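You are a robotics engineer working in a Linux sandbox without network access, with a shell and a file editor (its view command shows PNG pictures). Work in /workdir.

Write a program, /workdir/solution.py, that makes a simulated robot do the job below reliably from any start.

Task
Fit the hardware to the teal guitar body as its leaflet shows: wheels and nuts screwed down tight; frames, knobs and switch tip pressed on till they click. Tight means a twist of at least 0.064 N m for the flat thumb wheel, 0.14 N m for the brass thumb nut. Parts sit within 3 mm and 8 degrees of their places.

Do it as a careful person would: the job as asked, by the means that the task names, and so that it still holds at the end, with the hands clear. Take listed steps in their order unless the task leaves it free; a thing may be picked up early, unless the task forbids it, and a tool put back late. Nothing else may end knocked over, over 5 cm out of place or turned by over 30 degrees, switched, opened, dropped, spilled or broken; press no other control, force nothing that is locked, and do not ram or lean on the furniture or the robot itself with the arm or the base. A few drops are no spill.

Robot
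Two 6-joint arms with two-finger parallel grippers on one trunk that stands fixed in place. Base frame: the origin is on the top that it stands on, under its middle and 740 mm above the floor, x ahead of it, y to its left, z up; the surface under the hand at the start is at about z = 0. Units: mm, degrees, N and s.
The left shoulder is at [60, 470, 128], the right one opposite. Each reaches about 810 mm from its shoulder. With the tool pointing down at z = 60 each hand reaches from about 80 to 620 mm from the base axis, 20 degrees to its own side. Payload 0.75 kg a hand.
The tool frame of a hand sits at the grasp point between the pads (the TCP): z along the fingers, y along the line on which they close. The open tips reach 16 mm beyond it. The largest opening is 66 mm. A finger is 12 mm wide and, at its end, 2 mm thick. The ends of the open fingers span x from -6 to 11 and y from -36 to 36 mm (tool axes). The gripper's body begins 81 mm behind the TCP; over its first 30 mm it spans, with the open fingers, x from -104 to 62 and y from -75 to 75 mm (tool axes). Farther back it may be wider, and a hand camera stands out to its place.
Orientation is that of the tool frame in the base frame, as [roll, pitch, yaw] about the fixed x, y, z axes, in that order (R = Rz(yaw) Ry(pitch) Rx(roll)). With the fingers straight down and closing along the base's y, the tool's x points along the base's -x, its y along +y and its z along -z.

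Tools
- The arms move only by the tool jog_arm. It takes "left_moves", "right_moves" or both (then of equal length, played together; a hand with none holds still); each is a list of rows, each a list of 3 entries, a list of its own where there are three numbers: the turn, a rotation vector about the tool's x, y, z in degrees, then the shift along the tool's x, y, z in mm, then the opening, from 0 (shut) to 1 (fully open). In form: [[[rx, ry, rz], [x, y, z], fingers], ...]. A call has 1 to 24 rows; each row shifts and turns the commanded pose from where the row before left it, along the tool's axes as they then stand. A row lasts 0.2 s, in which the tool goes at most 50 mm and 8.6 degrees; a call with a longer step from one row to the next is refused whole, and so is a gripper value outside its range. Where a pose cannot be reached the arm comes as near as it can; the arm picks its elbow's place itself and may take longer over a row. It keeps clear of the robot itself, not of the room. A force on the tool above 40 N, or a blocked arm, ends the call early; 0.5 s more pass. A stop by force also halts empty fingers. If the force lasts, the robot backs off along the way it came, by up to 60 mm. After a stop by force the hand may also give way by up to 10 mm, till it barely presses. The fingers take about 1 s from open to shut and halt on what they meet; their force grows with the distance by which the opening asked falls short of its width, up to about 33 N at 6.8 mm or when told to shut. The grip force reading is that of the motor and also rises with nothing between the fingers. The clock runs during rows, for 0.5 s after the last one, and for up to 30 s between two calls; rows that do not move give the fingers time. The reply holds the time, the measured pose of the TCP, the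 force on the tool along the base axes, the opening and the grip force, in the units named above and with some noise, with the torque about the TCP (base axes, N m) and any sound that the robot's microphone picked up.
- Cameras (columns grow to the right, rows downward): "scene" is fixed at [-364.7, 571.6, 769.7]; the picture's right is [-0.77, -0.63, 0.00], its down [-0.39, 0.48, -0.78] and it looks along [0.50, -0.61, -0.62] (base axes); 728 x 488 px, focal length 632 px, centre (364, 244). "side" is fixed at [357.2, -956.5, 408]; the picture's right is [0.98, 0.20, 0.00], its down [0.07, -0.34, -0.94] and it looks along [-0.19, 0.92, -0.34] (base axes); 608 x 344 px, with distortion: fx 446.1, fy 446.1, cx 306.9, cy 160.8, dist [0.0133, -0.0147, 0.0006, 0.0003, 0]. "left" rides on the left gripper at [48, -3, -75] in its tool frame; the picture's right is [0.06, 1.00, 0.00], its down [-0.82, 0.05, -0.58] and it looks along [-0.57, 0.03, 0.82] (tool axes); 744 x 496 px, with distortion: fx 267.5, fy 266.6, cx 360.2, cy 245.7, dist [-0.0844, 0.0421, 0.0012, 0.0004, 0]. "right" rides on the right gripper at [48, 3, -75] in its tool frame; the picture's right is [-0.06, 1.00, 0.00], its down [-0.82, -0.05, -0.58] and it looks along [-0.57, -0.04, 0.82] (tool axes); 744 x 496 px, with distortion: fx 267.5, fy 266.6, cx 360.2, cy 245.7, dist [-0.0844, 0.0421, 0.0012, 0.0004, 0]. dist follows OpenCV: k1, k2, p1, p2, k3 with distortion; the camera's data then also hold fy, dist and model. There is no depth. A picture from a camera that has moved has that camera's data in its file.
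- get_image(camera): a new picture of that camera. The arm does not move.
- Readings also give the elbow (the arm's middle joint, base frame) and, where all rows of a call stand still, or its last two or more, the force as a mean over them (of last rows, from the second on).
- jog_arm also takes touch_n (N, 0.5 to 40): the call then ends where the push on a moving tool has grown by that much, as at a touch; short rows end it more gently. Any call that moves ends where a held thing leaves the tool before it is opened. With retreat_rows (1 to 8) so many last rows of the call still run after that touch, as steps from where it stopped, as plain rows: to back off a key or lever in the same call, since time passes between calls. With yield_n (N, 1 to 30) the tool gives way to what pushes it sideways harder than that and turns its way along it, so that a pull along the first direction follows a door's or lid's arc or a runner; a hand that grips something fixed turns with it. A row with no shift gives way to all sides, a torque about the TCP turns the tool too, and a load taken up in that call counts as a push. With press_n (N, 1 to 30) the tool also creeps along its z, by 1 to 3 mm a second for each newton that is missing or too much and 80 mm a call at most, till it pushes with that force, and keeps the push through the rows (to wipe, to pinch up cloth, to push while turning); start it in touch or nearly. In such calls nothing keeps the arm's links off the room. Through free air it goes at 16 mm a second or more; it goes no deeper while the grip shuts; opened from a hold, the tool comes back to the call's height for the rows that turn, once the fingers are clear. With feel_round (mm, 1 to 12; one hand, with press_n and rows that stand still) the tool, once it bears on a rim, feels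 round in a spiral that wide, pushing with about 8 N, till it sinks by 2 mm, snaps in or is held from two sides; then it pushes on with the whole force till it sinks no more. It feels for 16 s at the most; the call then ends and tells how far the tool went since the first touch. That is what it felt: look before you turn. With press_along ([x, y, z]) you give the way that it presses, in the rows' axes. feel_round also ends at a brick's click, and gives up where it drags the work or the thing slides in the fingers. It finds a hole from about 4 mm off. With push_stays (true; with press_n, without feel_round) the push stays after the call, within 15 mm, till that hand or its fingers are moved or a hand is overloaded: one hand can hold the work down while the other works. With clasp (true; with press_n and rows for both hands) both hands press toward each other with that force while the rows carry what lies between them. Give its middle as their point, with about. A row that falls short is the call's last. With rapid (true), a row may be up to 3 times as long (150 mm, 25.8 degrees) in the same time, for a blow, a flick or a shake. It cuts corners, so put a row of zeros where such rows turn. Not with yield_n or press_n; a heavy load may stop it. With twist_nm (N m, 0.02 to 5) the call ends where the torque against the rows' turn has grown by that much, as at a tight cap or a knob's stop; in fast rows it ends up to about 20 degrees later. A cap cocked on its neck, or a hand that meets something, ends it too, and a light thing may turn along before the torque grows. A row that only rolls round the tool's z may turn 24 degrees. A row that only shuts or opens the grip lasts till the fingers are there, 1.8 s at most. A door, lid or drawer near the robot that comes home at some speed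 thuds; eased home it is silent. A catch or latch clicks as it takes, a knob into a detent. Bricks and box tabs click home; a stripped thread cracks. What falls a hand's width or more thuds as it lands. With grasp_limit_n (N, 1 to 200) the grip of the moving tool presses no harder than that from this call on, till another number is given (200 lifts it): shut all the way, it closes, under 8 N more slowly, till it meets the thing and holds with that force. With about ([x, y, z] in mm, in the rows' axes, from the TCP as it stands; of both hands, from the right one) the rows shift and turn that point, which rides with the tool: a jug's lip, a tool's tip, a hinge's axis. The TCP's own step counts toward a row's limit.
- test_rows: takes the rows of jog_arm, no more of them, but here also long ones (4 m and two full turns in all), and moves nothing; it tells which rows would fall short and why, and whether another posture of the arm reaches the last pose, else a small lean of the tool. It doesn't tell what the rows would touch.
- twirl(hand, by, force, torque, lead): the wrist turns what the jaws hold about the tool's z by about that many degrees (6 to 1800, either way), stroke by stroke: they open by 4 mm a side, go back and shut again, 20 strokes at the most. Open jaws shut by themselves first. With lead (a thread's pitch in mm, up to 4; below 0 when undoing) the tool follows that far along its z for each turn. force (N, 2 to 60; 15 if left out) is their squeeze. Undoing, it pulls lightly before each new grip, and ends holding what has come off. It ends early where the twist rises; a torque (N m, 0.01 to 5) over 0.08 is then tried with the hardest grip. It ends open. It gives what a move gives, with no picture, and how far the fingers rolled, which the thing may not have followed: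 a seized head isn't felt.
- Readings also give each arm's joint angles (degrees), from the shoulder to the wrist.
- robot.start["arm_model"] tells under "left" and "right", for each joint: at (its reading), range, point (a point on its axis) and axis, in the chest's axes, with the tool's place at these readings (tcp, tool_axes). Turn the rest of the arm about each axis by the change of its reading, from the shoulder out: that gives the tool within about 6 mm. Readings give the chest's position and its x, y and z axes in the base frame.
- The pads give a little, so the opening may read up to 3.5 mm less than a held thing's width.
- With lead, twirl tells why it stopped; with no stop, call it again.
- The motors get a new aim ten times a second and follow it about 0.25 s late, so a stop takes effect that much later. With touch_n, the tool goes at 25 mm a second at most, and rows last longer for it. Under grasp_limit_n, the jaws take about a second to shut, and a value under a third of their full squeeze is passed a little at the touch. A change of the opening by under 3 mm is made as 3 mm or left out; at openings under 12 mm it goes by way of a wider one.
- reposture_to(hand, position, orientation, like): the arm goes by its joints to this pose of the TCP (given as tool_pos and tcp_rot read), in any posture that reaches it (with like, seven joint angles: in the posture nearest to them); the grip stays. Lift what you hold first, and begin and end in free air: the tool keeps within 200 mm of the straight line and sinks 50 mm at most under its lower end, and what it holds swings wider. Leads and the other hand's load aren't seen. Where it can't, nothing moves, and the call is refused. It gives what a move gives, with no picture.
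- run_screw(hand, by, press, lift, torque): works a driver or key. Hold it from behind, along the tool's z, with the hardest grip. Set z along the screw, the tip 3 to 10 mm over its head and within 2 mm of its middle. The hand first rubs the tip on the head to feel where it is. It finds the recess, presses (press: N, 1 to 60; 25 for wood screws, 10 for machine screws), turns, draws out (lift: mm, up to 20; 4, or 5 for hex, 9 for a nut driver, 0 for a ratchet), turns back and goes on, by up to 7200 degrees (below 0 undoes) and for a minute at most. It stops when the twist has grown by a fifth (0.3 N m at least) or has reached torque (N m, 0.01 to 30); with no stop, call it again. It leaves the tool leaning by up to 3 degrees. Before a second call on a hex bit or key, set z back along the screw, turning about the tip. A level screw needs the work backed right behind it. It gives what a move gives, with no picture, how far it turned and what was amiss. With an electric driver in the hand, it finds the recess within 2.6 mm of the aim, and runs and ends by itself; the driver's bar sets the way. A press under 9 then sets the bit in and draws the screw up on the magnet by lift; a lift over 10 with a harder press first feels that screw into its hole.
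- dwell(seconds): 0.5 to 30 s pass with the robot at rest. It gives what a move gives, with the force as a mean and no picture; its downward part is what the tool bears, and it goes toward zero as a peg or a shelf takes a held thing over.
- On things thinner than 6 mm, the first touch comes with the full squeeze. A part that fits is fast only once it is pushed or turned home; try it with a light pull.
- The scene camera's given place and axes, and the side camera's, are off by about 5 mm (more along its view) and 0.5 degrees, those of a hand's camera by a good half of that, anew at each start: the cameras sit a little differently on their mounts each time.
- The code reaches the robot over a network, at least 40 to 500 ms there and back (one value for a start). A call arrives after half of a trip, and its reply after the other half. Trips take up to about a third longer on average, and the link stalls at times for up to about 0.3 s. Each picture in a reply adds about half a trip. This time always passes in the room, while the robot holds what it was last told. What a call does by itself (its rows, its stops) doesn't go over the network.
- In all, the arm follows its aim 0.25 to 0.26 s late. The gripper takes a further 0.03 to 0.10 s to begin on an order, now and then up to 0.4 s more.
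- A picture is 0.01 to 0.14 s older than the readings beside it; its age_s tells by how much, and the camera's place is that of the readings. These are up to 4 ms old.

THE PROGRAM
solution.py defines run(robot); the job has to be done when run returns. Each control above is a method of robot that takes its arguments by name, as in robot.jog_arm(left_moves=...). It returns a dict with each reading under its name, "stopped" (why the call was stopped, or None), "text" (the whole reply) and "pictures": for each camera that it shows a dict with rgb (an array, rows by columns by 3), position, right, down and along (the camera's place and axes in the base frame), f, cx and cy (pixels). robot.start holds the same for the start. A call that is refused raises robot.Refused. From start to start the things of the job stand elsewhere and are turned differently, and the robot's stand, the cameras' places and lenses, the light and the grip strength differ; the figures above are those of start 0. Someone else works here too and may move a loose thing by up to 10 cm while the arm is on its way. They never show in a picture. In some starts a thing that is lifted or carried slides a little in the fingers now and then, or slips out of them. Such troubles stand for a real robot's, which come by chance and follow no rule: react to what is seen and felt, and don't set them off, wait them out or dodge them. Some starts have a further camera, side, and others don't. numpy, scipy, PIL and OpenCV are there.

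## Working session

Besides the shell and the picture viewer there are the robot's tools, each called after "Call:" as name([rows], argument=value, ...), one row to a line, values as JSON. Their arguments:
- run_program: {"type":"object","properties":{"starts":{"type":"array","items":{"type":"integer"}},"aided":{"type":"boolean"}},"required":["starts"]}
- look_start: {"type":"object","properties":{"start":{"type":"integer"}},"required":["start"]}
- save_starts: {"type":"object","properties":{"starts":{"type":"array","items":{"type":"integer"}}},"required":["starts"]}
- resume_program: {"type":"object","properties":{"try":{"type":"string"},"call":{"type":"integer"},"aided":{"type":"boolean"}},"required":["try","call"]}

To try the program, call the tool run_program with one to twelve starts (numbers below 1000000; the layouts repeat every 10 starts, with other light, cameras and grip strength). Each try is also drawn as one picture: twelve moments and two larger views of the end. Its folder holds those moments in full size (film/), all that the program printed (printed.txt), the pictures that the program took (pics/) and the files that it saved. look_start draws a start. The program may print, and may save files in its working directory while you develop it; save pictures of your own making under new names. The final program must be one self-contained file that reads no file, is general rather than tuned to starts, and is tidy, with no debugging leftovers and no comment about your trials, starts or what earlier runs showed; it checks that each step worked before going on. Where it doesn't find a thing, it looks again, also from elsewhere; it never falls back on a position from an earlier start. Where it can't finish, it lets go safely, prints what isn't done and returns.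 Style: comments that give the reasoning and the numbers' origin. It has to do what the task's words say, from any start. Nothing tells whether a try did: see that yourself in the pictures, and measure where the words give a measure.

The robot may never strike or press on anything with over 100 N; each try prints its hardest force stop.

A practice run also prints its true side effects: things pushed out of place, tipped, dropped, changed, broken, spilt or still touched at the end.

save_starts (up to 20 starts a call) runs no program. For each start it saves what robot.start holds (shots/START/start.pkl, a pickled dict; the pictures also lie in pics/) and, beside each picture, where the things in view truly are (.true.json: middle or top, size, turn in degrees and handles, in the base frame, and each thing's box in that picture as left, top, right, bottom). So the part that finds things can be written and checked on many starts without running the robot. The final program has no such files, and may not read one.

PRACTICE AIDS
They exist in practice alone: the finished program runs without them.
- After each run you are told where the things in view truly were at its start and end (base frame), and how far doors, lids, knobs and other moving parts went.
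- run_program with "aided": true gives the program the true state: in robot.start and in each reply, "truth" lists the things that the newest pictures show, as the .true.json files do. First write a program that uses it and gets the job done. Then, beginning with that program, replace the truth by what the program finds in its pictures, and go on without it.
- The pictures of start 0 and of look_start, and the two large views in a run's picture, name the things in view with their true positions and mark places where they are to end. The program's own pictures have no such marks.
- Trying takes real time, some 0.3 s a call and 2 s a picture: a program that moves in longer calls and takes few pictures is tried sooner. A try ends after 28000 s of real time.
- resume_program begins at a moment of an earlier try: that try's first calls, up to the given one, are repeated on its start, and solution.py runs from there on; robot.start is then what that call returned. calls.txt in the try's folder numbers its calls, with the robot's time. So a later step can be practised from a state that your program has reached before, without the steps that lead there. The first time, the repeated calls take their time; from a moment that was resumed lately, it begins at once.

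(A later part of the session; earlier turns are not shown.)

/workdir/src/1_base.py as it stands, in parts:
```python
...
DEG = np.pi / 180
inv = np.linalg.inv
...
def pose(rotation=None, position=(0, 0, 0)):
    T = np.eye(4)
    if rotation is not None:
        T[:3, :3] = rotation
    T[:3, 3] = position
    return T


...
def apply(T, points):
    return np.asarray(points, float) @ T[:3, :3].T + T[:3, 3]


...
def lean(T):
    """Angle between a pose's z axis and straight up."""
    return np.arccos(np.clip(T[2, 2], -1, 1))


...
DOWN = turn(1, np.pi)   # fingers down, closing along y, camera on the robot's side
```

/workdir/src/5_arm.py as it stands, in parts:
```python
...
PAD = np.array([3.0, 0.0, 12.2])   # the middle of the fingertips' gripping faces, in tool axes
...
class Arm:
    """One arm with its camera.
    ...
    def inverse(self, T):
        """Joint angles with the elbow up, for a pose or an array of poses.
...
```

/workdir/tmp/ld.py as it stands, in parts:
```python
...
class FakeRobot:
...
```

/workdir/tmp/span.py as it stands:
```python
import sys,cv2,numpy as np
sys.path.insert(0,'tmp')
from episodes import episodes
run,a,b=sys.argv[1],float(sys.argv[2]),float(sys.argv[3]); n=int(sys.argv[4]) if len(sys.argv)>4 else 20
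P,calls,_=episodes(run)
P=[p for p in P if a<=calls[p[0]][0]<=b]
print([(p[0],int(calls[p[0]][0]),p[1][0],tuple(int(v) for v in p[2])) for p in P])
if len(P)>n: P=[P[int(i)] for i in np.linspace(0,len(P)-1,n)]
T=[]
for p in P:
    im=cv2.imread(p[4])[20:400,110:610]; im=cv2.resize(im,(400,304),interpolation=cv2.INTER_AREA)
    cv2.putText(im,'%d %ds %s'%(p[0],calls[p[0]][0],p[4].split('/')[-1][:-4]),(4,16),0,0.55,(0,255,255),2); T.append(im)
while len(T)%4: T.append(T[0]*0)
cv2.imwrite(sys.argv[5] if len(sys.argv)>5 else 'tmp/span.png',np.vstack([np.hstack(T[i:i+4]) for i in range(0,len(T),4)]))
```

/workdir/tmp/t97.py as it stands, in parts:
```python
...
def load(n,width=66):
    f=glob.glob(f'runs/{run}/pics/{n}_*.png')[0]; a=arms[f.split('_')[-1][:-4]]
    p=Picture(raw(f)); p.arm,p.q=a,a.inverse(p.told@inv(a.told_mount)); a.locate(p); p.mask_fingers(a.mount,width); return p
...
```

View /workdir/tmp/span.png

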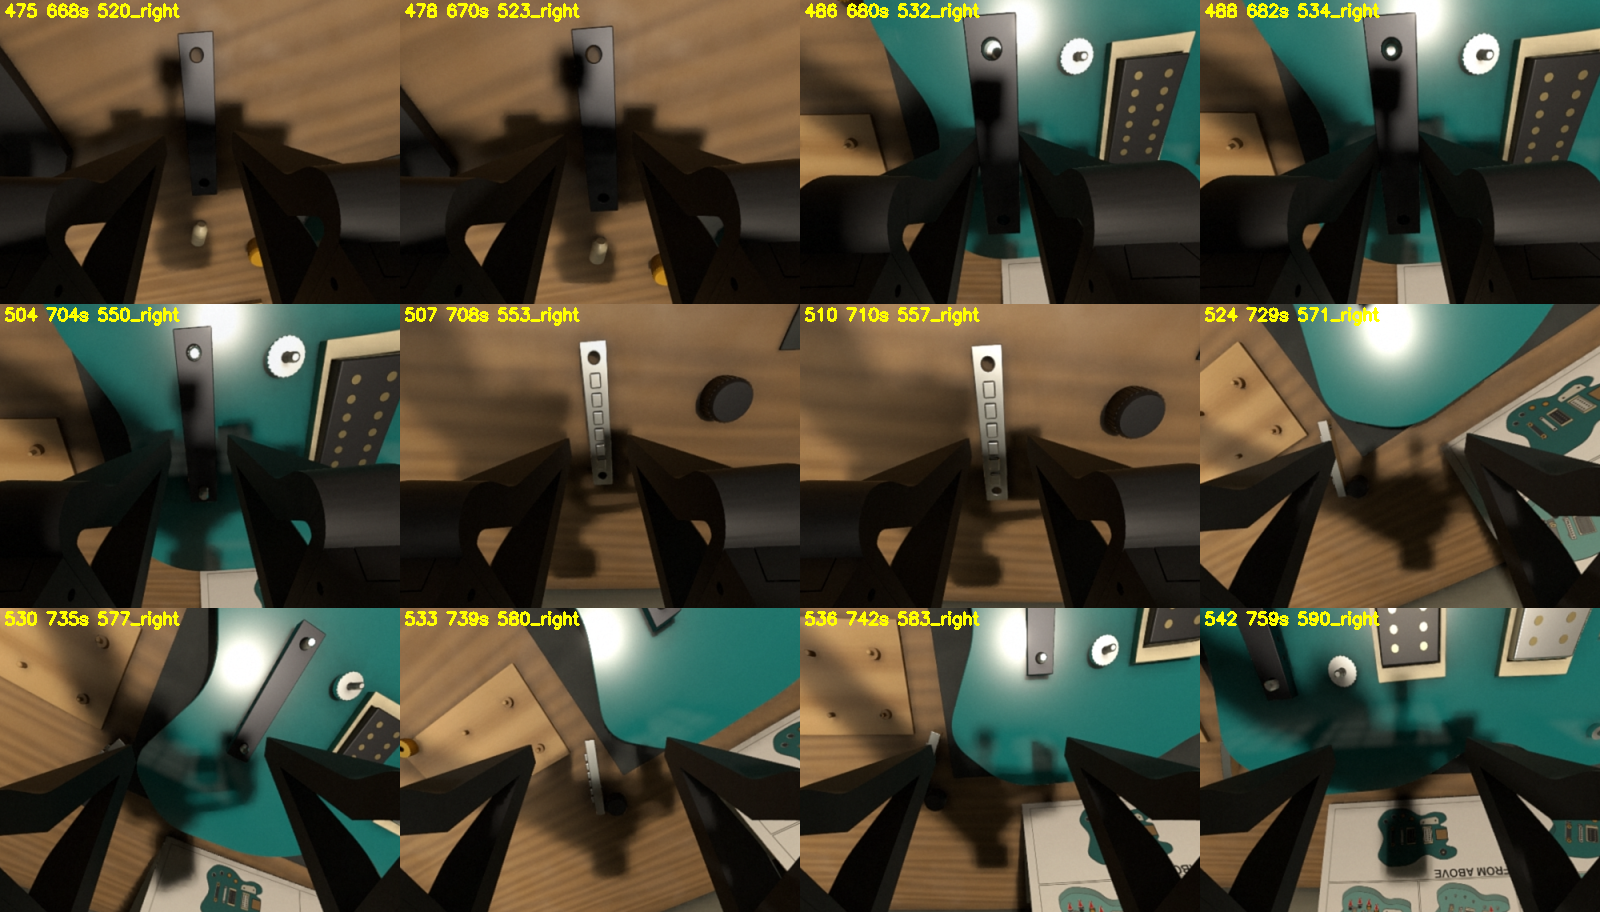

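```bash
cd /workdir; cat tmp/rp.py | head -60; cat tmp/ld.py | head -20
```

```text
exec(open('tmp/ld.py').read())
K={k.name:k for k in KINDS}
Arm.allows=lambda s,T:True
def replay(run,n):
    S=pickle.load(open(f'runs/{run}/s_{n:04d}.pkl','rb')); B,cal=pickle.load(open(f'runs/{run}/cal.pkl','rb')); arms=[]
    for side,off,m in cal: a=Arm(FakeRobot(2),side,[]); a.offsets=off; a.mount=m; arms.append(a)
    b=Bench(arms,S['body']); b.card,b.card_margin=S['card']; b.loose=[Part(K[k],T) for k,T in S['loose']]; b.doubted=[Part(K[k],T) for k,T in S['doubted']]
    b.done=[STEPS[i] for i in S['done']]; b.racks={r:T for r,T in zip((WHEEL_RACK,RING_RACK),S['racks']) if T is not None}; b.fallen={K[k]:v if isinstance(v,list) else [np.array([0,0,v])] for k,v in S['fallen'].items()}
    kind=K[S['kind']]; truth=[t for t in S['truth'] if all(w in t['name'] for w in kind.name.split()) and ('frame' in t['name'])==(kind is CREAM_FRAME)]
    return b,arms,[picof(k) for k in S['pictures']],kind,truth
def searches(run): return sorted(int(f[-8:-4]) for f in glob.glob(f'runs/{run}/s_*.pkl'))
def first_after(run,n): return min(k for k in searches(run) if k>n)
def ts(truth): return ' '.join(f"T{t['centre']} yaw {t['yaw']} tilt {t['tilt']} z {t['foot_top_z']}" for t in truth).replace('.0','')
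def views(P,at,items=(),r=80,n=5,size=300):
    out=[]
    for p in sorted(P,key=lambda p:norm(p.camera[:3,3]-at))[:n]:
        u,v=p.pixels(np.array([at],float))[0].astype(int); z=size/2/r
        big=np.pad(overlay(p,list(items),'',z),((size,size),(size,size),(0,0))); U,V=int(np.clip(u*z,0,744*z))+size//2,int(np.clip(v*z,0,496*z))+size//2
        out.append(big[V:V+size,U:U+size])
    return out+[np.zeros((size,size,3),np.uint8)]*(n-len(out))
import pickle,glob,sys,time,os
os.chdir('/workdir')
for f in sorted(glob.glob('src/[0-9]*.py')): exec(compile(open(f).read(),f,'exec'))
exec(open('dev/harness.py').read())
class FakeRobot:
    def __init__(s,n=0): s.start=pickle.load(open(f'shots/{n}/start.pkl','rb'))
def log(run): return pickle.load(open(glob.glob(f'runs/{run}*/log.pkl')[0],'rb'))
def kept(run): return pickle.load(open(glob.glob(f'runs/{run}*/kept.pkl')[0],'rb'))
def picof(k):
    p=Picture(k['data'],k['camera']);f=k['free'];p.free=(255*(f if f.ndim==2 else np.unpackbits(f).reshape(p.free.shape))).astype(np.uint8);p.tool=k['tool'];p.q=k['q'];return p
def mont(ims, cols, name='tmp/a.png'):
    h=max(i.shape[0] for i in ims); ww=max(i.shape[1] for i in ims)
    M=np.zeros(((len(ims)+cols-1)//cols*h,cols*ww,3),np.uint8)
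    for k,i in enumerate(ims): M[k//cols*h:k//cols*h+i.shape[0],k%cols*ww:k%cols*ww+i.shape[1]]=i
    cv2.imwrite(name,M)
FakeRobot.dwell=lambda s,**k:s.start
FakeRobot.get_image=lambda s,**k:s.start
SCANS=['017_start0']+[f'018_start{n}' for n in (11,2,13,4,15,6,17,8,19)]
def scanset(run):
    """pictures re-located with the final calibration, body, truth"""
```

```bash
cd /workdir && sed -n 140,357p src/6_plan.py | grep -v '#D$'
```

```text
        frames += [shift(z=kind.height / 2) @ turn(1, side * np.pi / 2) for side in (-1, 1)]
    return np.array([frame @ turn(2, np.pi / 2) @ turn(1, pitch * DEG) @ DOWN @ shift(*-PAD)
                     for frame in frames for pitch in range(-180, 180, 5)])


# By how much the jaws are wider than a part: to take it, to let it go, and at the least.
OPEN_GAP, RELEASE_GAP, SHUT_GAP = 14, 9, 3
PICK_RISE = 40      # from this far above its grip the camera finds a part
HOVERS = (32, 18, 9)   # from these heights over its place the camera guides a held part
MOST_LIFT = 3.5     # any higher than its grip, the pads would hardly cover a part
# A part that lies at start is taken at the tool pose pick, with the jaws open to opening and a
# width of span between them.  purpose is "fit", "regrip" or one of SHOVES; it is put down at goal.
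Transfer = namedtuple("Transfer", "cost arm start pick opening span goal purpose")
SHOVES = ("drag", "hoist")


class Holds:
    """The ways to hold a part that lies at T: a row for each grip, a column for each of its spins."""

    def __init__(self, arm, terrain, kind, T, gap=OPEN_GAP, rise=PICK_RISE):
        self.kind, self.parts = kind, spun(kind, T)
        cost, lift = effort(arm, terrain, kind, self.tools.reshape(-1, 4, 4), kind.width + gap, rise)
        # The grip lies above a part's middle, so that upside down it leaves more to spare.
        cost[lift > MOST_LIFT + (T[2, 2] < -0.5) * (2 * kind.grip - kind.height)] = np.inf
        self.cost, self.lift = (a.reshape(-1, kind.spins).astype(np.float32) for a in (cost, lift))

    @property
    def tools(self):
        return self.parts[None] @ grips(self.kind)[:, None]


def transfer(kind, picks, places, purpose):
    """The best arm and grip, from each arm's holds where the part is and where it is to be."""
    totals = {arm: picks[arm].cost.min(1) + places[arm].cost.min(1) for arm in picks}
    arm = min(totals, key=lambda arm: totals[arm].min())
    here, there, grip = picks[arm], places[arm], totals[arm].argmin()
    i, j = here.cost[grip].argmin(), there.cost[grip].argmin()
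    pick = shift(z=max(here.lift[grip, i], there.lift[grip, j])) @ here.parts[i] @ grips(kind)[grip]
    return Transfer(totals[arm][grip], arm, here.parts[i], pick,
                    min(kind.width + OPEN_GAP, FULL_OPENING), kind.width, there.parts[j], purpose)


def spun(kind, T):
    """The pose T turned in every way that leaves the part the same."""
    return np.array([T @ turn(2, 2 * np.pi * i / kind.spins) for i in range(kind.spins)])


def resting(kind, tilt):
    """The pose of a part that is tilted so and set down with its middle over the origin."""
    T = tilt @ shift(z=-kind.height / 2)
    return shift(z=-underside(kind, T)) @ T


def lying(kind):
    """A round part on its side, or a pickup on its end: half way to being turned over."""
    return resting(kind, turn(0, np.pi / 2))


def free_spots(terrain, kind):
    """Poses on the bench in which a part may be put down for a new grip."""
    yaws = np.arange(0, 2 * np.pi / kind.spins, 30 * DEG)
    rests = [turn(2, yaw) for yaw in yaws]
    if kind.shape is PICKUP or (kind.spins == ROUND and kind.height > 5):
        rests += [turn(2, yaw) @ lying(kind) for yaw in np.arange(12) * 30 * DEG]
    spots = [shift(x + 330, y) @ rest for x, y in grid((180, 60), (420, 60)) for rest in rests]
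    rims = corner_points(kind.shape) * 1.2
    return [T for T in spots if not terrain.at(terrain.wide, apply(T, rims)).any()]


def stopovers(arms, bench, terrain, part, step):
    """Each arm's holds at each free spot.  One that is shunned or by the mat is a last resort."""
    kind, start, end = part.kind, part.pose[:3, 3], bench.seat(step)[:3, 3]
    for spot in free_spots(terrain, kind):
        holds, at = {arm: Holds(arm, terrain, kind, spot) for arm in arms}, middle(kind, spot)
        faults = bench.by_mat(kind, spot) + sum(norm(at - point) < 30 for point in bench.shunned)
        # The longer the way round, the more things there are under it for the part to fall on.
        extra = norm(at - start) + norm(at - end) - norm(end - start)
        for each in holds.values():
            each.cost += 3 * DETOUR * faults + extra / 800
        yield holds


def seatings(arms, bench, terrain, step):
    """Each arm's holds for a part at a step's place."""
    kind, rise = step.kind, step.entry - step.seat + HOVERS[0]
    holds = {arm: Holds(arm, terrain, kind, bench.seat(step), SHUT_GAP, rise) for arm in arms}
    # The hand has to turn about a thread's axis.  A part twists out of a slanting grip when it is
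    # pressed, and so does a pickup when it meets the rim of its cavity.
    steepest = {"screw": 2, "press": 22, None: 32 if kind.shape is PICKUP else 90}[step.finish] * DEG
    for each in holds.values():
        each.cost[each.tools[..., 2, 2] > -np.cos(steepest)] = np.inf
    return holds


def onward_costs(stops, places):
    """The cost of the way to a part's place from each of many spots, by way of up to two others."""
    def by_grip(holds):
        return np.concatenate([each.cost.min(1) for each in holds.values()])

    costs, from_hand = np.array([by_grip(holds) for holds in stops]), by_grip(places)
    for _ in range(3):
        from_spot = (costs + from_hand).min(1)
        from_hand = np.minimum(from_hand, (costs + from_spot[:, None]).min(0) + DETOUR)
    return from_spot


def plan(arms, bench, part, step):
    """The next transfer of a part toward a step's place: straight there, or to a spot for a new grip."""
    kind, terrain = part.kind, bench.terrain(without=part)
    picks = {arm: Holds(arm, terrain, kind, part.pose) for arm in arms}
    places = seatings(arms, bench, terrain, step)
    for arm in arms:
        picks[arm].cost[:] += bench.mistrust(picks[arm].tools)
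        if kind is SWITCH_RING and RING_RACK in bench.racks and part.pose[2, 3] > BOARD + 4:
            # The ribs under the ring reach its rim, and jaws that caught them would lift the whole
            # rack.  They leave the most room for jaws that close across the rack.
            picks[arm].cost[:] += 30 * (picks[arm].tools[..., :3, 1] @ bench.racks[RING_RACK][:3, 0]) ** 2
    stops = None
    for _ in range(30):
        best = transfer(kind, picks, places, "fit")
        if best.cost > DETOUR + 1 and any(np.isfinite(here.cost).any() for here in picks.values()):
            stops = stops or list(stopovers(arms, bench, terrain, part, step))
            for holds, onward in zip(stops, onward_costs(stops, places)):
                first = transfer(kind, picks, holds, "regrip")
                if first.cost + DETOUR + onward < best.cost:
                    best = first._replace(cost=first.cost + DETOUR + onward)
        if not np.isfinite(best.cost) or best.arm.allows(best.pick):
            return best
        here = picks[best.arm]
        here.cost[apart(here.tools, best.pick) < 12 * DEG] = np.inf   # the robot itself is in the way
    return best._replace(cost=np.inf)


def pinches(kind, T):
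    """Rough grips on a part, askew or off its middle: their cost, tool poses, opening and span."""
    z = max(apply(T, (0, 0, kind.grip))[2], middle(kind, T)[2])
    slope = -T[:2, 2] / T[2, 2] if T[2, 2] > 0.7 else np.zeros(2)   # one that leans is higher at one end
    pieces = [kind.shape] + [Shape([bar]) for bar in kind.shape.solids if kind is CREAM_FRAME]
    slants = np.array([turn(2, flip) @ turn(1, pitch * DEG) @ DOWN @ shift(*-PAD)
                       for flip in (0, np.pi) for pitch in range(-55, 56, 5)])
    # A slanting finger passes beside the part for longer than it is wide: from first to last.
    fingers = np.array([apply(slant, finger_points(0)) for slant in slants])
    low = fingers[..., 0] * (z + fingers[..., 2] < apply(T, corner_points(kind.shape))[:, 2].max() + 2)
    first, last = low.min(1, keepdims=True) - 2, low.max(1, keepdims=True) + 2
    for piece in pieces:
        rims = apply(T, corner_points(piece))
        centre, size, angle = cv2.minAreaRect(rims[:, :2].astype(np.float32))
        for yaw, (length, span) in ((angle, size), (angle + 90, size[::-1])):
            # Jaws that shut askew turn the part square.
            for askew in np.array([0, -18, 18, -27, 27, -35, 35, -45, 45, -55, 55]) * DEG:
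                for along in (0, -0.25, 0.25, -0.4, 0.4) if length > 40 else (0, -0.25, 0.25):
                    at = standing(*centre, z, yaw * DEG) @ shift(along * length) @ turn(2, askew)
                    at[2, 3] += slope @ (at[:2, 3] - middle(kind, T)[:2])
                    x, y, _ = apply(inv(at), rims).T
                    widths = 2 * (np.abs(y) * ((x > first) & (x < last))).max(1)
                    openings = 3 * np.ceil((widths.clip(span) + RELEASE_GAP) / 3)
                    for opening in np.unique(openings[openings <= FULL_OPENING]):
                        yield 8 * askew ** 2 + 4 * abs(along), at @ slants[openings == opening], opening, span


def on_guitar(kind, T):
    """Whether a part lies on the guitar: on a rack it is at 14 mm at most, in the neck pocket at 19."""
    return underside(kind, T) > 16.5


def hoists(bench, terrain, kind, T):
    """The shortest ways to lift a pinched part from T to a free spot: displacements, each with a cost."""
    rims, down = corner_points(kind.shape), shift(*-middle(kind, T)[:2], -underside(kind, T))
    ways = []
    for x, y, yaw in grid((210, 30), (450, 30), (90 * DEG, 30 * DEG)):
        move = standing(x + 330, y, 0, yaw) @ down
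        if not (terrain.at(terrain.wide, apply(move @ T, 1.2 * rims)).any() or bench.by_mat(kind, move @ T)):
            ways.append((move[None], abs(yaw) + norm((move @ T - T)[:2, 3]) / 400))
    return sorted(ways, key=lambda way: way[1])[:400]


def drags(bench, terrain, kind, T):
    """The ways to draw a pinched part from T across the bench: rows of displacements, each with a cost."""
    rims = corner_points(kind.shape)
    for step in grid((140, 20), (140, 20), (0, 1)):
        way = np.array([shift(*s * step) for s in np.linspace(0, 1, 21)])
        if (30 < norm(step) < 150 and terrain.room(terrain.near, way[3:] @ T, rims).min() > -3
                and terrain.room(terrain.wide, way[-1:] @ T, rims)[0] > -3):
            # The mat's edge stops a part that is drawn against it.
            before, after = (bench.over_mat(apply(move @ T, rims), 3).sum() for move in way[[0, -1]])
            yield way, norm(step) / 50 + 100 * (after > before)


def plan_shove(arms, bench, part, step):
    """For a part that no proper grip fits: pinch it and move it to a better spot."""
    kind, terrain, start = part.kind, bench.terrain(without=part), part.pose
    # Drawn off the guitar it would tip over the edge, and among a rack's pegs it cannot be drawn at all.
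    ways = [] if on_guitar(kind, start) else list(drags(bench, terrain, kind, start))
    purpose, options = "drag" if ways else "hoist", []
    for price, tools, opening, span in pinches(kind, start):
        for arm in arms:
            cost, lift = effort(arm, terrain, kind, tools, opening, PICK_RISE)
            picks, cost = raised(tools, lift), cost + price + bench.mistrust(tools)
            options += [Transfer(cost[i], arm, start, picks[i], opening, span, None, purpose)
                        for i in np.nonzero(np.isfinite(cost) & (lift < MOST_LIFT))[0]]
    spots, places = [], seatings(arms, bench, terrain, step)
    for way, price in ways or hoists(bench, terrain, kind, start):
        picks = {arm: Holds(arm, terrain, kind, way[-1] @ start) for arm in arms}
        ease = min(transfer(kind, picks, places, "fit").cost,
                   *(holds.cost.min() + 2 * DETOUR for holds in picks.values()))
        # If it cannot be taken there either, it had best get away from the trunk.
        spots.append((min(ease, 70 - (way[-1] @ start)[0, 3] / 10) + price, way))
    spots.sort(key=lambda spot: spot[0])
    for option in sorted(options, key=lambda option: option.cost)[:300:5]:
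        for _, way in spots if option.arm.allows(option.pick) else []:
            tools = way @ option.pick
            cost, lift = effort(option.arm, terrain, kind, tools, option.opening, PICK_RISE)
            if np.isfinite(cost).all() and lift.max() < MOST_LIFT and option.arm.allows(tools[-1]):
                return option._replace(goal=way[-1] @ start)
    return None


DETOUR = 3.0                    # the cost of putting a part down and taking it up again
```

```bash
cd /workdir && sed -n 200,275p src/7_find.py | grep -v '#D$'; sed -n 395,600p src/7_find.py | grep -v '#D$'
```

```text
    """A shape's colour against the wood round it, as logarithms: brightness, and blue over red."""
    rims = corner_points(shape)
    centre = rims.mean(0)
    inside = picture.pixels(apply(T, centre + 0.75 * (rims - centre)))
    around = picture.pixels(apply(T, centre) + along_circle(norm(rims - centre, axis=1).max() + 12, 0)[0])
    rgb, wood = (lookup(picture.fine, uv[picture.shows(uv) | ~picture.shows(uv).any()]) + 3
                 for uv in (inside, around))
    rgb = np.log(rgb / np.median(wood, 0))
    return np.percentile(rgb.mean(1), 35), np.median(rgb[:, 2] - rgb[:, 0])


def colour_gap(kind, fits):
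    """How unlike the kind a fitted thing looks."""
    if kind.shape is PICKUP:
        if lean(fits[0][1].pose) > 45 * DEG:
            return 0.3
        if pole_support(fits) < 0.55:   # 0.85 or more if it is the right way up
            return 1.0
        # Glare can make a black cover bright, but never over half as bright as its steel poles.
        poles = np.array([points.mean(0) for points, _ in PICKUP.marks])
        cover, steel = ([np.median(lookup(picture.fine, picture.pixels(apply(f.pose, points)))) + 3
                         for picture, f in fits] for points in (poles * (0, 1, 1), poles))
        return float((np.mean(np.divide(cover, steel)) > 0.7) != (kind is SILVER_PICKUP))
    tints = np.array([tint(picture, kind.shape, f.pose) for picture, f in fits])
    if kind is SWITCH_TIP:
        # Cream lies between the wood (0 to 0.06) and steel (over 0.4).  Upright, it shows its shady side.
        bright, blue = kind.colour if lean(fits[0][1].pose) > 45 * DEG else (0.1, 0.18)
        return 3 * abs(np.median(tints[:, 1]) - blue) + (tints[:, 0].max() < bright - 0.25)
    # Glare bleaches brass, so the yellowest view counts.
    return (0.3 * abs(tints[:, 0].mean().clip(BLACK[0], SILVER[0]) - kind.colour[0])
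            + abs(tints[:, 1].min().clip(-0.3, 0.4) - np.clip(kind.colour[1], -0.3, 0.4)))


def teal_share(kind, fits):
    """How much of a fitted thing is the guitar's lacquer, seen between things that stand on it."""
    pieces = [corner_points(Shape([solid])) for solid in kind.shape.solids]
    inner = np.vstack([rims + 0.25 * (rims.mean(0) - rims) for rims in pieces])
    rgb = np.vstack([lookup(picture.fine, picture.pixels(apply(f.pose, inner))) for picture, f in fits])
    return np.mean(tealness(*rgb.T) > 0.8)


def rests(kind, odd, fall):
    """The ways in which a part may lie: its pose, the turn after which it looks the same, its floor.

    The odd ones are turned over, half on a rack's edge and, if it has fallen from that high, on the guitar.
    """
    usual, period = np.eye(4), 0 if kind.spins == ROUND else 2 * np.pi / kind.spins
    if kind is SWITCH_TIP:
        usual, period = lying(kind), 2 * np.pi
    if not odd:
        return [(shift(z=z) @ usual, period, min(z, BOARD)) for z in {0, BOARD, BOARD + kind.perch}]
    # A small part that does not roll may also come to lie on the frames and the pickguard, or on
    # the pickups and the tailpiece.
    tops = BODY_HEIGHT + np.array((0, 10, 16) if period == 0 else (0,))
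    ways = [(shift(z=z) @ usual, period, z) for z in tops]
    others = []
    if kind.shape is PICKUP and fall > 0:
        others = [(resting(kind, turn(1, np.pi)), np.pi), (lying(kind), np.pi)]
    if kind.spins == ROUND and kind.height > 5:
        others = [(np.eye(4), 0) if kind is SWITCH_TIP else (lying(kind), 2 * np.pi)]
        ways += [(resting(kind, turn(0, angle * DEG) @ usual), 2 * np.pi, BOARD)
                 for angle in ((-20, 20) if kind is SWITCH_TIP else (18, 32))]
    ways += [(shift(z=z) @ other, period, z) for other, period in others for z in (0, BOARD, BODY_HEIGHT)]
    return [way for way in ways if fall > BODY_HEIGHT or way[2] < BODY_HEIGHT]


def levelled(kind, T):
    """A part's pose without a slant that moves its edges by too little to be trusted in a picture."""
    upright = standing(*middle(kind, T), heading(T)) @ shift(z=-kind.height / 2)
    rims = corner_points(kind.shape)
    return upright if norm(apply(T, rims) - apply(upright, rims), axis=1).max() < 3.3 else T


def spot(picture, kind, T, reach, floors):
    """Fit a part that lies within reach of the pose T, in a picture from close by.

        self.missed = []      # the tool poses from which the hand failed to see or to take a part
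        self.shunned = []     # the points at which a part could not be put down as planned
        self.fallen = {}      # the kinds of which one has gone missing, and the points at which it did
        # Till the leaflet has been found, all the bench behind the guitar is left alone.
        self.card, self.card_margin = standing(*apply(body, (175, 60, 0))[:2], 0), 90
        angles = (np.arange(8) + 0.5) * np.pi / 4
        octagon = 110 * np.c_[np.cos(angles), np.sin(angles)]
        # The robot's trunk and the arms' feet, and the other jobs that lie left and right of this one.
        self.fixtures = [(75, disc(48, (0, 0))), (500, disc(30, (-15, 0))),
                         (40, rectangle(1000, 400, (300, 675))), (300, rectangle(300, 400, (660, 700))),
                         (100, rectangle(1000, 300, (300, -750)))]
        for arm in arms:
            self.fixtures += [(14, octagon + arm.shoulder[:2]), (300, disc(66, arm.shoulder[:2]))]

    def seat(self, step, body=None):
        return (self.body if body is None else body) @ standing(*step.at, step.seat, step.yaw)

    def fitted(self, body=None, without=None):
        return [(step.kind.shape, self.seat(step, body)) for step in self.done if step is not without]

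    def spare(self, kind):
        return [part for part in self.loose if part.kind is kind]

    def doubts(self, kind, T):
        return sum(part.kind is kind and norm(middle(kind, T) - middle(kind, part.pose)) < 10
                   for part in self.doubted)

    def mistrust(self, tools):
        """A cost for each of an array of tool poses, so that a failed grip is next tried from elsewhere."""
        return 5.0 * sum((1 - apart(tools, T) / (40 * DEG)).clip(0) for T in self.missed)

    def over_mat(self, points, margin):
        return np.all(np.abs(apply(inv(self.body), points)[..., :2] - MAT_MIDDLE) - margin < MAT_REACH, -1)

    def by_mat(self, kind, T):
        """Whether a part is on the mat or close to it, where it may stand askew and is hard to see."""
        return self.over_mat(apply(T, corner_points(kind.shape)), 14).any()

    def slab(self):
        return BODY_HEIGHT, apply(self.body, body_outline(6)[0])[:, :2]

    def things(self, without=None):
        loose = [(part.kind.shape, part.pose) for part in self.loose if part is not without]
        return [(BODY, self.body)] + self.fitted() + loose

    def terrain(self, without=None, racks=True):
        things = self.things(without)
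        things += [(rack if racks else Shape(rack.solids[:1]), T) for rack, T in self.racks.items()]
        found = [column for thing in things for column in columns(*thing)]
        found.append(self.slab())
        # The leaflet leans back as a staircase; the wall stands 400 mm behind the body's origin.
        for depth in range(0, 160, 10):
            strip = rectangle(200 - depth, CARD_WIDTH + 2 * self.card_margin, (100 + depth / 2, 0))
            outline = apply(self.card, np.c_[strip, np.zeros(4)])[:, :2]
            found.append(((depth + 15) * np.tan(CARD_SLOPE), outline))
        found.append((500, rectangle(400, 1800, (self.body[0, 3] + 600, 0))))
        return Terrain(self.fixtures + found)

    def find_card(self, pictures):
        starts = [self.card @ turn(2, yaw * DEG) @ turn(1, -CARD_SLOPE) for yaw in np.arange(-9, 10, 1.5)]
        best = max((fit(pictures, CARD, T, (20, 20, 2, 0.003, 0.003, 0.1), (), (8, 5, 3, 2), shift(*T[:3, 3]))
                    for T in search(pictures, CARD, starts, grid((75, 3), (120, 3), (0, 1)), blur=2.5)),
                   key=lambda f: f.support)
        if best.support > 0.35:
            self.card, self.card_margin = standing(*best.pose[:2, 3], 0, heading(best.pose)), 10

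    def floors(self, part):
        """The heights at which a part may lie: at a rack it may be beside it, on its board or perched."""
        floor, terrain = underside(part.kind, part.pose), self.terrain(without=part, racks=False)
        rims = apply(part.pose, corner_points(part.kind.shape))
        heights = [z for z in {0, BOARD, BOARD + part.kind.perch}
                   if terrain.at(terrain.offers(min(z, BOARD)), rims).any() and abs(z - floor) < 9]
        return heights or [floor]

    def missing(self, kind):
        return sum(step.kind is kind and step not in self.done for step in STEPS) - len(self.spare(kind))

    def find_parts(self, pictures, last_resort=False):
        """Find the racks in the pictures, and add the missing parts that they show to the loose ones."""
        if not pictures:
            return
        for part in list(self.loose):
            # One that someone has moved, or that a finger has pushed aside, is found anew.
            _, support, fits = appraise(pictures, part.kind.shape, part.pose)
            if len(fits) > 2 and support < 0.55 * part.kind.clarity:
                self.loose.remove(part)
        mosaic = Mosaic(pictures)
        for rack in (WHEEL_RACK, RING_RACK):
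            self.find_rack(rack, mosaic)
        # From afar a true part mostly has three quarters of its clarity or more, other things about 0.6.
        # As a last resort those get a close look too.
        for odd, least in [(False, 0.68), (True, 0.68)] + [(False, 0.58), (True, 0.58)] * last_resort:
            for kind in KINDS:
                if self.missing(kind) > 0:
                    self.find_kind(kind, mosaic, odd, least)

    def find_rack(self, rack, mosaic):
        terrain = self.terrain(racks=False)
        for T in mosaic.matches(rack, np.eye(4), np.pi, lambda at: terrain.at(terrain.heights, at) < 25, 2):
            T, support, _ = appraise(mosaic.pictures, rack, T)
            clear = np.median(terrain.at(terrain.near, apply(T, rack.solids[0].top[0]))) < 10
            if clear and support > (0.75 if rack in self.racks else 0.62):
                self.racks[rack] = standing(*T[:2, 3], 0, heading(T))
                return

    def known(self):
        """A height map of the posts and the known parts, grown by 5 mm: no other part can be in them."""
        parts = Terrain([column for thing in self.things() for column in columns(*thing)])
        return parts.grown(parts.heights, 5)

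    def leaning(self, kind, pictures, point):
        """The merit and pose of a part that has fallen near a point, on whatever it leans."""
        things, terrain, found = self.things() + list(self.racks.items()), self.terrain(racks=False), []
        mosaic = Mosaic([unexplained(picture, things) for picture in pictures])
        for T in mosaic.leaning_matches(kind, point, 6):
            T = settled(pictures, kind, T, things)
            if kind.shape is PICKUP:
                T = settled(pictures, kind, faces(pictures, kind, T), things)
            T, support, fits = appraise(pictures, kind.shape, levelled(kind, T))
            merit = support / kind.clarity - 0.2 * self.doubts(kind, T) - 0.1 * max(3 - len(fits), 0) ** 2
            # It has to lie on something, not in it, and must not be its twin seen anew.
            twin = any(norm(middle(kind, T) - middle(kind, part.pose)) < 6 for part in self.spare(kind))
            rims = apply(T, corner_points(kind.shape))
            gaps = rims[:, 2] - terrain.at(terrain.heights, rims)
            if np.percentile(gaps, 25) > -5 and gaps.min() < 12 and not twin:
                found.append((merit, raised(T, max(-underside(kind, T), 0))))
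        return max(found, key=lambda f: f[0], default=(0, None))

    def find_fallen(self, kind, pictures, point):
        """Find the missing parts in pictures from round the point at which one of this kind fell."""
        merit, T = self.leaning(kind, pictures, point) if pictures and kind is not SWITCH_TIP else (0, None)
        before = self.spare(kind)
        self.find_parts(pictures)
        # Some slant can be read into any part, so it has to fit clearly better than lying flat does.
        flats = [part for part in self.spare(kind) if part not in before]
        rival = max([0] + [appraise(pictures, kind.shape, part.pose)[1] / kind.clarity for part in flats])
        if merit > max(0.8, rival + 0.1) and (flats or self.missing(kind)):
            self.loose = [part for part in self.loose if part not in flats] + [Part(kind, T)]

    def find_kind(self, kind, mosaic, odd, least):
        terrain, known, found = self.terrain(racks=False), self.known(), []
        bare = Terrain([self.slab()] + [columns(rack, T)[0] for rack, T in self.racks.items()])
        fall = max((point[2] for point in self.fallen.get(kind, [])), default=0)
        for rest, period, floor in rests(kind, odd, fall):
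            allowed = (bare if floor in (BOARD, BODY_HEIGHT) else terrain).offers(floor)
            grounds = [floor]   # what may be under it
            if floor == BOARD and (len(self.racks) < 2 or underside(kind, rest) < 1):
                grounds.append(0)   # it is on a rack that has not been found, or half on one
            if floor == BOARD and len(self.racks) < 2:
                allowed |= terrain.offers(0)
            # A part may lie on something as flat as the switch ring; what stands on a pot is a fitted knob.
            allowed &= known < floor + (3.5 if floor <= BODY_HEIGHT else 1.5)
            count = 14 if kind is SWITCH_TIP and not odd else 6   # the tip has few edges to stand out by
            poses = mosaic.matches(kind.shape, rest, period, lambda at: terrain.at(allowed, at), count)
            if kind.shape is PICKUP and odd:
                poses = [faces(mosaic.pictures, kind, T) for T in poses]
            elif kind is not SWITCH_TIP and lean(rest) > 45 * DEG:
                poses = [P for T in poses for P in headings(mosaic.pictures, kind, T)]
            for T in poses:
                T, support, fits = appraise(mosaic.pictures, kind.shape, T)
                merit = support / kind.clarity - 0.2 * max(self.doubts(kind, T) - 1, 0)
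                if merit > least:
                    # Colours are judged against the wood, which a part that fell on the mat is far from.
                    on_mat = kind in self.fallen and kind.shape is not PICKUP and self.over_mat(T[:3, 3], 15)
                    gap = 1.5 * teal_share(kind, fits) if on_mat else colour_gap(kind, fits)
                    # At a wrong height the pictures disagree about where it is.
                    scatter = norm(np.std([middle(kind, f.pose) for _, f in fits], 0))
                    # At a rack's edge both heights fit, and the rack's outline has to decide.
                    under = bare.at(bare.heights, apply(T, corner_points(kind.shape)))
                    merit -= 0.15 * (floor <= BOARD and BOARD * (np.mean(under > 0) > 0.3) not in grounds)
                    found += [(merit - gap / 2 - scatter / 20, T)] if gap < 0.55 else []
        for _, T in sorted(found, key=lambda f: -f[0]):
            rims = apply(T, corner_points(kind.shape))
            # A frame's edges can pass for those of a pickup that lies across it.
            core = rims.mean(0) + (rims - rims.mean(0)) * (0.5 if kind.shape is PICKUP else 0)
            at_rims, at_core = terrain.at(known, [rims, core]) > rims[:, 2].min() + 4.5
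            if self.missing(kind) > 0 and at_rims.mean() < 0.5 and not at_core.any():
                self.loose.append(Part(kind, T))
                known = self.known()
```

```bash
cd /workdir && grep -n "BRIDGE = \|TAILPIECE = \|SILVER_BRIDGE = \|^Kind\|class Kind" -A4 src/3_models.py | cut -c1-150; sed -n 95,112p src/3_models.py;  sed -n 270,392p src/7_find.py | grep -v '#D$'; sed -n 84,139p src/6_plan.py | grep -v '#D$'; sed -n 180,198p src/7_find.py
```

```text
95:BRIDGE = plate_shape(rectangle(13.7, 89.7), 11, 3.2, [(0, -37), (0, 37)])
96:TAILPIECE = plate_shape(rectangle(18.7, 103.7), 12, 3.7, [(0, -41), (0, 41)])
97-GUARD = plate_shape([(18.1, -50), (18.1, 50), (-10.9, 50), (-22.9, 35.7), (-13.1, -38), (-1.2, -50)],
98-                    3, 3.7, [(5.1, -30), (-0.9, 34)], "top")
99-KNOB = Shape([Cylinder(12.6, 0, 13), Cylinder(11, 13, 15.7, edges="top")], [], [along_circle(3.3, 0)])
100-TIP = Shape([Cylinder(6.3, 0, 16.5, edges="foot sides"),
--
107:Kind = namedtuple("Kind", "name shape width height grip spins colour clarity perch")
108-ROUND = 24
109-SILVER, BLACK, YELLOW = (0.4, 0.45), (-0.7, 0.45), (0.1, -0.6)
110-PICKGUARD = Kind("pickguard", GUARD, 36, 3, 2, 1, SILVER, 0.95, 8)
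111:BLACK_TAILPIECE = Kind("tailpiece", TAILPIECE, 18.7, 12, 7.5, 2, BLACK, 0.85, 0)
112-SILVER_PICKUP = Kind("silver pickup", PICKUP, 37.5, 34, 27, 2, SILVER, 0.7, 0)
113-BLACK_PICKUP = Kind("black pickup", PICKUP, 37.5, 34, 27, 2, BLACK, 0.85, 0)
114-CREAM_FRAME = Kind("pickup frame", FRAME, 47.2, 9, 8.5, 2, (-0.15, 0.05), 0.8, 0)
115:SILVER_BRIDGE = Kind("bridge", BRIDGE, 13.7, 14, 7.5, 2, SILVER, 0.85, 0)
116-SWITCH_RING = Kind("switch ring", RING, 34.8, 3, 3, ROUND, BLACK, 0.75, 8)
117-BLACK_KNOB = Kind("black knob", KNOB, 25.2, 15.7, 7.5, ROUND, BLACK, 0.72, 0)
118-GOLD_KNOB = Kind("gold knob", KNOB, 25.2, 15.7, 7.5, ROUND, YELLOW, 0.72, 0)
119-THUMB_WHEEL = Kind("thumb wheel", WHEEL, 19, 6, 4.5, ROUND, SILVER, 0.85, 6)
BRIDGE = plate_shape(rectangle(13.7, 89.7), 11, 3.2, [(0, -37), (0, 37)])
TAILPIECE = plate_shape(rectangle(18.7, 103.7), 12, 3.7, [(0, -41), (0, 41)])
GUARD = plate_shape([(18.1, -50), (18.1, 50), (-10.9, 50), (-22.9, 35.7), (-13.1, -38), (-1.2, -50)],
                    3, 3.7, [(5.1, -30), (-0.9, 34)], "top")
KNOB = Shape([Cylinder(12.6, 0, 13), Cylinder(11, 13, 15.7, edges="top")], [], [along_circle(3.3, 0)])
TIP = Shape([Cylinder(6.3, 0, 16.5, edges="foot sides"),
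             Cone(6.3, 16.5, 21, edges="top sides", top_radius=3.55)], [], [along_circle(2.3, 0)])

# width lies between the jaws and grip is the pads' height over the underside.  spins counts the
# turns about z that leave a part the same; a round one is tried in 24.  colour is what tint()
# gives for it, clarity is the share of its edges that a close picture shows as a rule, and perch
# is its height over the board of its rack.
Kind = namedtuple("Kind", "name shape width height grip spins colour clarity perch")
ROUND = 24
SILVER, BLACK, YELLOW = (0.4, 0.45), (-0.7, 0.45), (0.1, -0.6)
PICKGUARD = Kind("pickguard", GUARD, 36, 3, 2, 1, SILVER, 0.95, 8)
BLACK_TAILPIECE = Kind("tailpiece", TAILPIECE, 18.7, 12, 7.5, 2, BLACK, 0.85, 0)
SILVER_PICKUP = Kind("silver pickup", PICKUP, 37.5, 34, 27, 2, SILVER, 0.7, 0)
    return upright if norm(apply(T, rims) - apply(upright, rims), axis=1).max() < 3.3 else T


def spot(picture, kind, T, reach, floors):
    """Fit a part that lies within reach of the pose T, in a picture from close by.

    floors are the heights of what it may lie on; with more than one it may also be tilted.
    """
    centre, upright = shift(*middle(kind, T)), flat(T)
    if kind.spins < ROUND:
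        fans = [np.arange(-0.6 * reach, 0.6 * reach + 1, 2)]
    elif upright:
        fans = [[0]]
    else:
        fan = np.arange(-90, 90, 10) if reach > 5 else np.zeros(1)
        fans = [fan, fan + 180]
    lifts = np.subtract(floors, underside(kind, T)) if reach > 5 else [0]
    spin = 1e-4 if kind.spins == ROUND and upright else 0.1

    def refit(P, tilt):
        for _ in range(2):
            found = fit([picture], kind.shape, P, (4, 4, 1.2, tilt, tilt, spin),
                        pivot=shift(*middle(kind, P)))
            if upright and tilt < 0.1:
                break
            P = found.pose
        return found

    def merit(found):
        # A part on its side looks much the same from either end, and one picture hardly tells how
        # high it lies.  So it takes clear proof to turn it round, or to put it on another floor.
        turned = found.pose[:3, 2] @ T[:3, 2] < np.cos(35 * DEG)
        moved = len(floors) > 1 and abs(middle(kind, found.pose)[2] - centre[2, 3]) > 4.5
        return found.support - 0.1 * turned - 0.2 * moved

    starts = []
    for fan, z in product(fans, lifts):
        poses = [shift(z=z) @ centre @ turn(2, yaw * DEG) @ inv(centre) @ T for yaw in fan]
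        starts += search([picture], kind.shape, poses, grid((reach, 0.8), (reach, 0.8), (0, 1)), keep=5)
    best = max((refit(start, 0.01) for start in starts), key=merit)
    if len(floors) > 1 and best.support < 0.75:
        tilted = max((refit(start, 0.2) for start in starts), key=merit)
        best = tilted if merit(tilted) > merit(best) + 0.15 else best
    return best._replace(pose=levelled(kind, best.pose))


def squared(kind, grip):
    """A part's pose in the tool's axes once the jaws have squared it up and centred it."""
    centre, axes = middle(kind, grip), grip[:3, :3].T
    across = max([*axes, *-axes], key=lambda axis: axis[1])
    if kind.spins == ROUND:
        across = (0, 1, 0) - axes[2, 1] * axes[2]
    righting = Rotation.align_vectors([(0, 1, 0)], [across])[0].as_matrix()
    return pose(righting, centre * (1, 0, 1)) @ shift(*-centre) @ grip


def spot_in_hand(pictures, kind, grip):
    """Fit a held part, in the tool's axes.  It can only slide down, or turn about the closing line."""
    down = -pictures[-1].tool[2, :3]
    pads = shift(*PAD) @ turn(1, np.arctan2(down[0], down[2]))
    pictures = [copy(picture) for picture in pictures]
    for picture in pictures:
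        picture.camera = picture.arm.mount
    spread = np.array([0.7, 0.3, 1.6, 0.015, 0.03, 0.1 if kind is PICKGUARD else 0.015])
    spread /= np.sqrt(len(pictures))   # they all show it from one side, and so err alike
    best = fit(pictures, kind.shape, grip, spread, pivot=pads)
    if best.support < 0.9:
        poses = [pads @ turn(1, a * DEG) @ inv(pads) @ grip for a in range(-24, 25, 4)]
        far = max((fit(pictures, kind.shape, T, spread * (2, 1, 1, 1, 3, 1), pivot=pads)
                   for T in search(pictures, kind.shape, poses, grid((9, 0.7), (0, 1), (9, 0.7)))),
                  key=lambda f: f.support)
        if far.support > best.support + max(0.08, 0.4 * (1 - best.support)):
            best = far
    if kind.shape is PICKUP:
        # Glare shifts the rounded edges of a cover by up to 2 mm; the poles in its top are sharp.
        return best._replace(pose=fit(pictures, POLES, best.pose, spread, (), (3, 2, 1.5), pads).pose)
    return best


def spot_seated(picture, step, place, others):
    """Fit a part at its place: home, or caught higher up, level or tipped."""
    kind, heights = step.kind, np.arange(0, step.entry - step.seat + 2, 3)
    home = fit([picture], kind.shape, place, (1, 1, 2, 0.04, 0.04, 0.03), others)
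    if home.support > 0.9 * kind.clarity:
        return home
    angles = (-16, -8, 8, 16) if kind.height < kind.width else ()   # a tall part would have toppled
    tips = [np.eye(4)] + [turn(axis, angle * DEG) for axis in (0, 1) for angle in angles]
    poses = [shift(z=z) @ place @ tip for z in heights for tip in tips]
    caught = max((fit([picture], kind.shape, T, (2, 2, 2, 0.1, 0.1, 0.05), others)
                  for T in search([picture], kind.shape, poses, grid((4, 1), (4, 1), (0, 1)), keep=5)),
                 key=lambda f: f.support)
    return caught if caught.support > home.support + 0.15 else home


def spot_body(picture, body, fitted, others, reach=0):
    """Fit the body near a pose.  fitted are the parts on it, in its axes; others may hide some of it."""
    # From close by little of the outline shows, and that alone would let the fit slide along it.
    whole, starts = Assembly(BODY, fitted), [body]
    if reach:
        starts += search([picture], whole, [body @ turn(2, a * DEG) for a in range(-4, 5)],
                         grid((reach, 1), (reach, 1), (0, 1)), blur=1.5, keep=2)
    return max((fit([picture], whole, T, (3, 3, 2, 0.01, 0.01, 0.02), others, (5, 3, 2, 1.5))
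                for T in starts), key=lambda f: f.support)


def spot_body_roughly(picture, start, others=()):
    return fit([picture], BODY, start, [10] * 3 + [0.07] * 3, others, (16, 12, 8, 5, 3, 2, 1.5))


def disc(radius, at):
    return along_circle(radius, 0, at)[0][:, :2]


class Part:
    def __init__(self, kind, pose, handled=False):
        self.kind, self.pose = kind, pose
        self.handled = handled   # whether a hand has put it there


class Bench:
    """What is known to be where."""

    def __init__(self, arms, body):
    poses = poses.copy()
    poses[..., 2, 3] += heights
    return poses


def apart(tools, T):
    """The angle between each of an array of poses and T; infinite for those that are somewhere else."""
    traces = (tools[..., :3, :3] * T[:3, :3]).sum((-2, -1))
    near = norm(tools[..., :3, 3] - T[:3, 3], axis=-1) < 18
    return np.where(near, np.arccos(((traces - 1) / 2).clip(-1, 1)), np.inf)


def strain(arm, tools, rise=0):
    """How ill each of an array of poses suits the arm; infinite if it, or rise above it, is out of reach.

    Small steps are coarse with the elbow stretched or the wrist straight, and with the elbow
    folded the hand is close to the arm's own foot.
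    """
    q = arm.angles(raised(tools, rise)) / DEG
    cost = ((55 - q[:, 2]).clip(0) / 22) ** 2 + ((35 - q[:, 4]).clip(0) / 15) ** 2
    cost += ((q[:, 2] - 135).clip(0) / 15) ** 2
    cost += (q[:, 5] / 400) ** 2 + ((np.abs(q[:, 0]) - 68).clip(0) / 6) ** 2
    # The first joint decides whether a part by the trunk can be had at all, so it keeps the least margin.
    margin = np.array([1.5, 3, 3, 3, 3, 3]) * DEG
    reached = arm.reaches(tools, margin) & arm.reaches(raised(tools, rise), margin)
    return np.where(reached, cost, np.inf)


def effort(arm, terrain, kind, tools, opening, rise):
    """The cost of working at each of an array of tool poses, and how far to stay above it.

    A slanting hand sees less well from where its camera is, and a crowded one may touch things.
    The fingertips keep 2.5 mm over what a part lies on, as they sink a little on shutting and
    would bear in its stead; a thin part leaves less room for that.
    """
    clearance = min(2.5, (kind.height - 2.5) / 2.6)
    cost, lift = np.full(len(tools), np.inf), np.zeros(len(tools))
    some = (tools[:, 2, 2] < -np.cos(58 * DEG)) & (np.abs(tools[:, 2, 1]) < np.sin(37 * DEG))
    cost[some] = strain(arm, tools[some], rise)
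    some = np.isfinite(cost)
    T, fingers = tools[some], finger_points(opening)
    lift[some] = (clearance - terrain.room(terrain.near, T, fingers)).clip(0)
    crowding = (-1.5 - terrain.room(terrain.wide, T, fingers)).clip(0, 8)
    headroom = terrain.room(terrain.wide, T, HAND_POINTS) + lift[some]
    slant, roll = np.arccos((-T[:, 2, 2]).clip(-1, 1)) / DEG, np.arcsin(T[:, 2, 1]) / DEG
    cost[some] += ((slant / 25) ** 2 + (roll / 10) ** 2 + (-T[:, 2, 0]).clip(0)
                   + lift[some] / 10 + (lift[some] - MOST_LIFT).clip(0) ** 2 + crowding / 8
                   + ((20 - headroom).clip(0) / 12) ** 2 + np.where(headroom < 6, np.inf, 0))
    return cost, lift


@lru_cache(None)
def grips(kind):
    """Tool poses in a part's axes: jaws across its width, at all slants about the closing line."""
    frames = [shift(z=kind.grip)] + [shift(z=kind.grip) @ turn(2, np.pi)] * (kind.spins == 1)
    if kind.shape is PICKUP:   # one that has fallen on its side is taken by its top and its underside
               (5, 4, 3, 2, 1.5), shift(*middle(kind, T))).pose


def pole_support(fits):
    """How well a fitted pickup's poles show, in the picture that shows them best."""
    poles = [fit([picture], POLES, f.pose, (0.5, 0.5, 0.3, 0.003, 0.003, 0.01), (), (2, 1.5))
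             for picture, f in fits]
    return max([found.support for found in poles if found.count > 40], default=0)


def faces(pictures, kind, T):
    """A fallen pickup's pose, rolled about its length to where its sides and its poles fit best."""
    centre = shift(z=kind.height / 2)
    rolled = [T @ centre @ turn(1, angle * DEG) @ inv(centre) for angle in range(0, 360, 90)]
    options = [appraise(pictures, PICKUP, shift(z=underside(kind, T) - underside(kind, P)) @ P)
               for P in rolled]
    return max(options, key=lambda option: option[1] + pole_support(option[2]) / 2)[0]
```

```bash
cd /workdir && cat > tmp/q283.py <<'E'
exec(open('tmp/ld.py').read())
import json
a=Arm(FakeRobot(3),'left',[])
for n in (255,257,259,290,292,294,313,315,317,324):
    d=json.load(open(f'runs/054_start283/pics/{n}_left.json'))
    C=pose(np.array([d['right'],d['down'],d['along']]).T,d['position'])
    T=C@inv(a.told_mount); print(n,np.round(apply(T,PAD),1),np.round(a.inverse(T)/DEG,1),'lean %.1f'%(lean(T@DOWN)/DEG))
E
python3 tmp/q283.py; python3 tmp/span.py 054_start280 1225 1290 8 tmp/span.png; python3 tmp/span.py 054_start280 1560 1580 4 tmp/span2.png; python3 -c "
import cv2,numpy as np
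cv2.imwrite('/workdir/tmp/span.png',np.vstack([cv2.imread('/workdir/tmp/span.png'),cv2.imread('/workdir/tmp/span2.png')]))"
```

```text
255 [337.9  26.5  93.7] [-59.   37.2  57.7   3.3  85.9 -59.1] lean 3.4
257 [342.5  31.9  80. ] [-57.8  37.3  60.2   2.1  83.5 -57.9] lean 2.3
259 [340.2  32.3  68. ] [-57.7  37.7  61.7   1.6  82.  -57.4] lean 2.2
290 [346.3 -61.2  93.6] [-69.4  53.6  30.6  21.8  89.5 111.5] lean 22.7
292 [340.3 -56.7  75.9] [-69.8  51.9  37.2  21.9  86.1 109.6] lean 22.4
[(948, 1225, 'r', (130, -137, 194)), (951, 1227, 'r', (128, -35, 195)), (954, 1246, 'r', (514, -297, 127)), (957, 1248, 'r', (515, -295, 117)), (966, 1262, 'r', (291, -101, 193)), (967, 1263, 'r', (291, -100, 193)), (969, 1267, 'r', (469, -418, 127)), (985, 1287, 'r', (469, -416, 138))]
[(1214, 1560, 'r', (540, -427, 125)), (1225, 1579, 'r', (317, -101, 199)), (1226, 1580, 'r', (317, -101, 199))]Traceback (most recent call last):
  File "/workdir/tmp/q283.py", line 5, in <module>
    d=json.load(open(f'runs/054_start283/pics/{n}_left.json'))
                ~~~~^^^^^^^^^^^^^^^^^^^^^^^^^^^^^^^^^^^^^^^^^
FileNotFoundError: [Errno 2] No such file or directory: 'runs/054_start283/pics/294_left.json'
```

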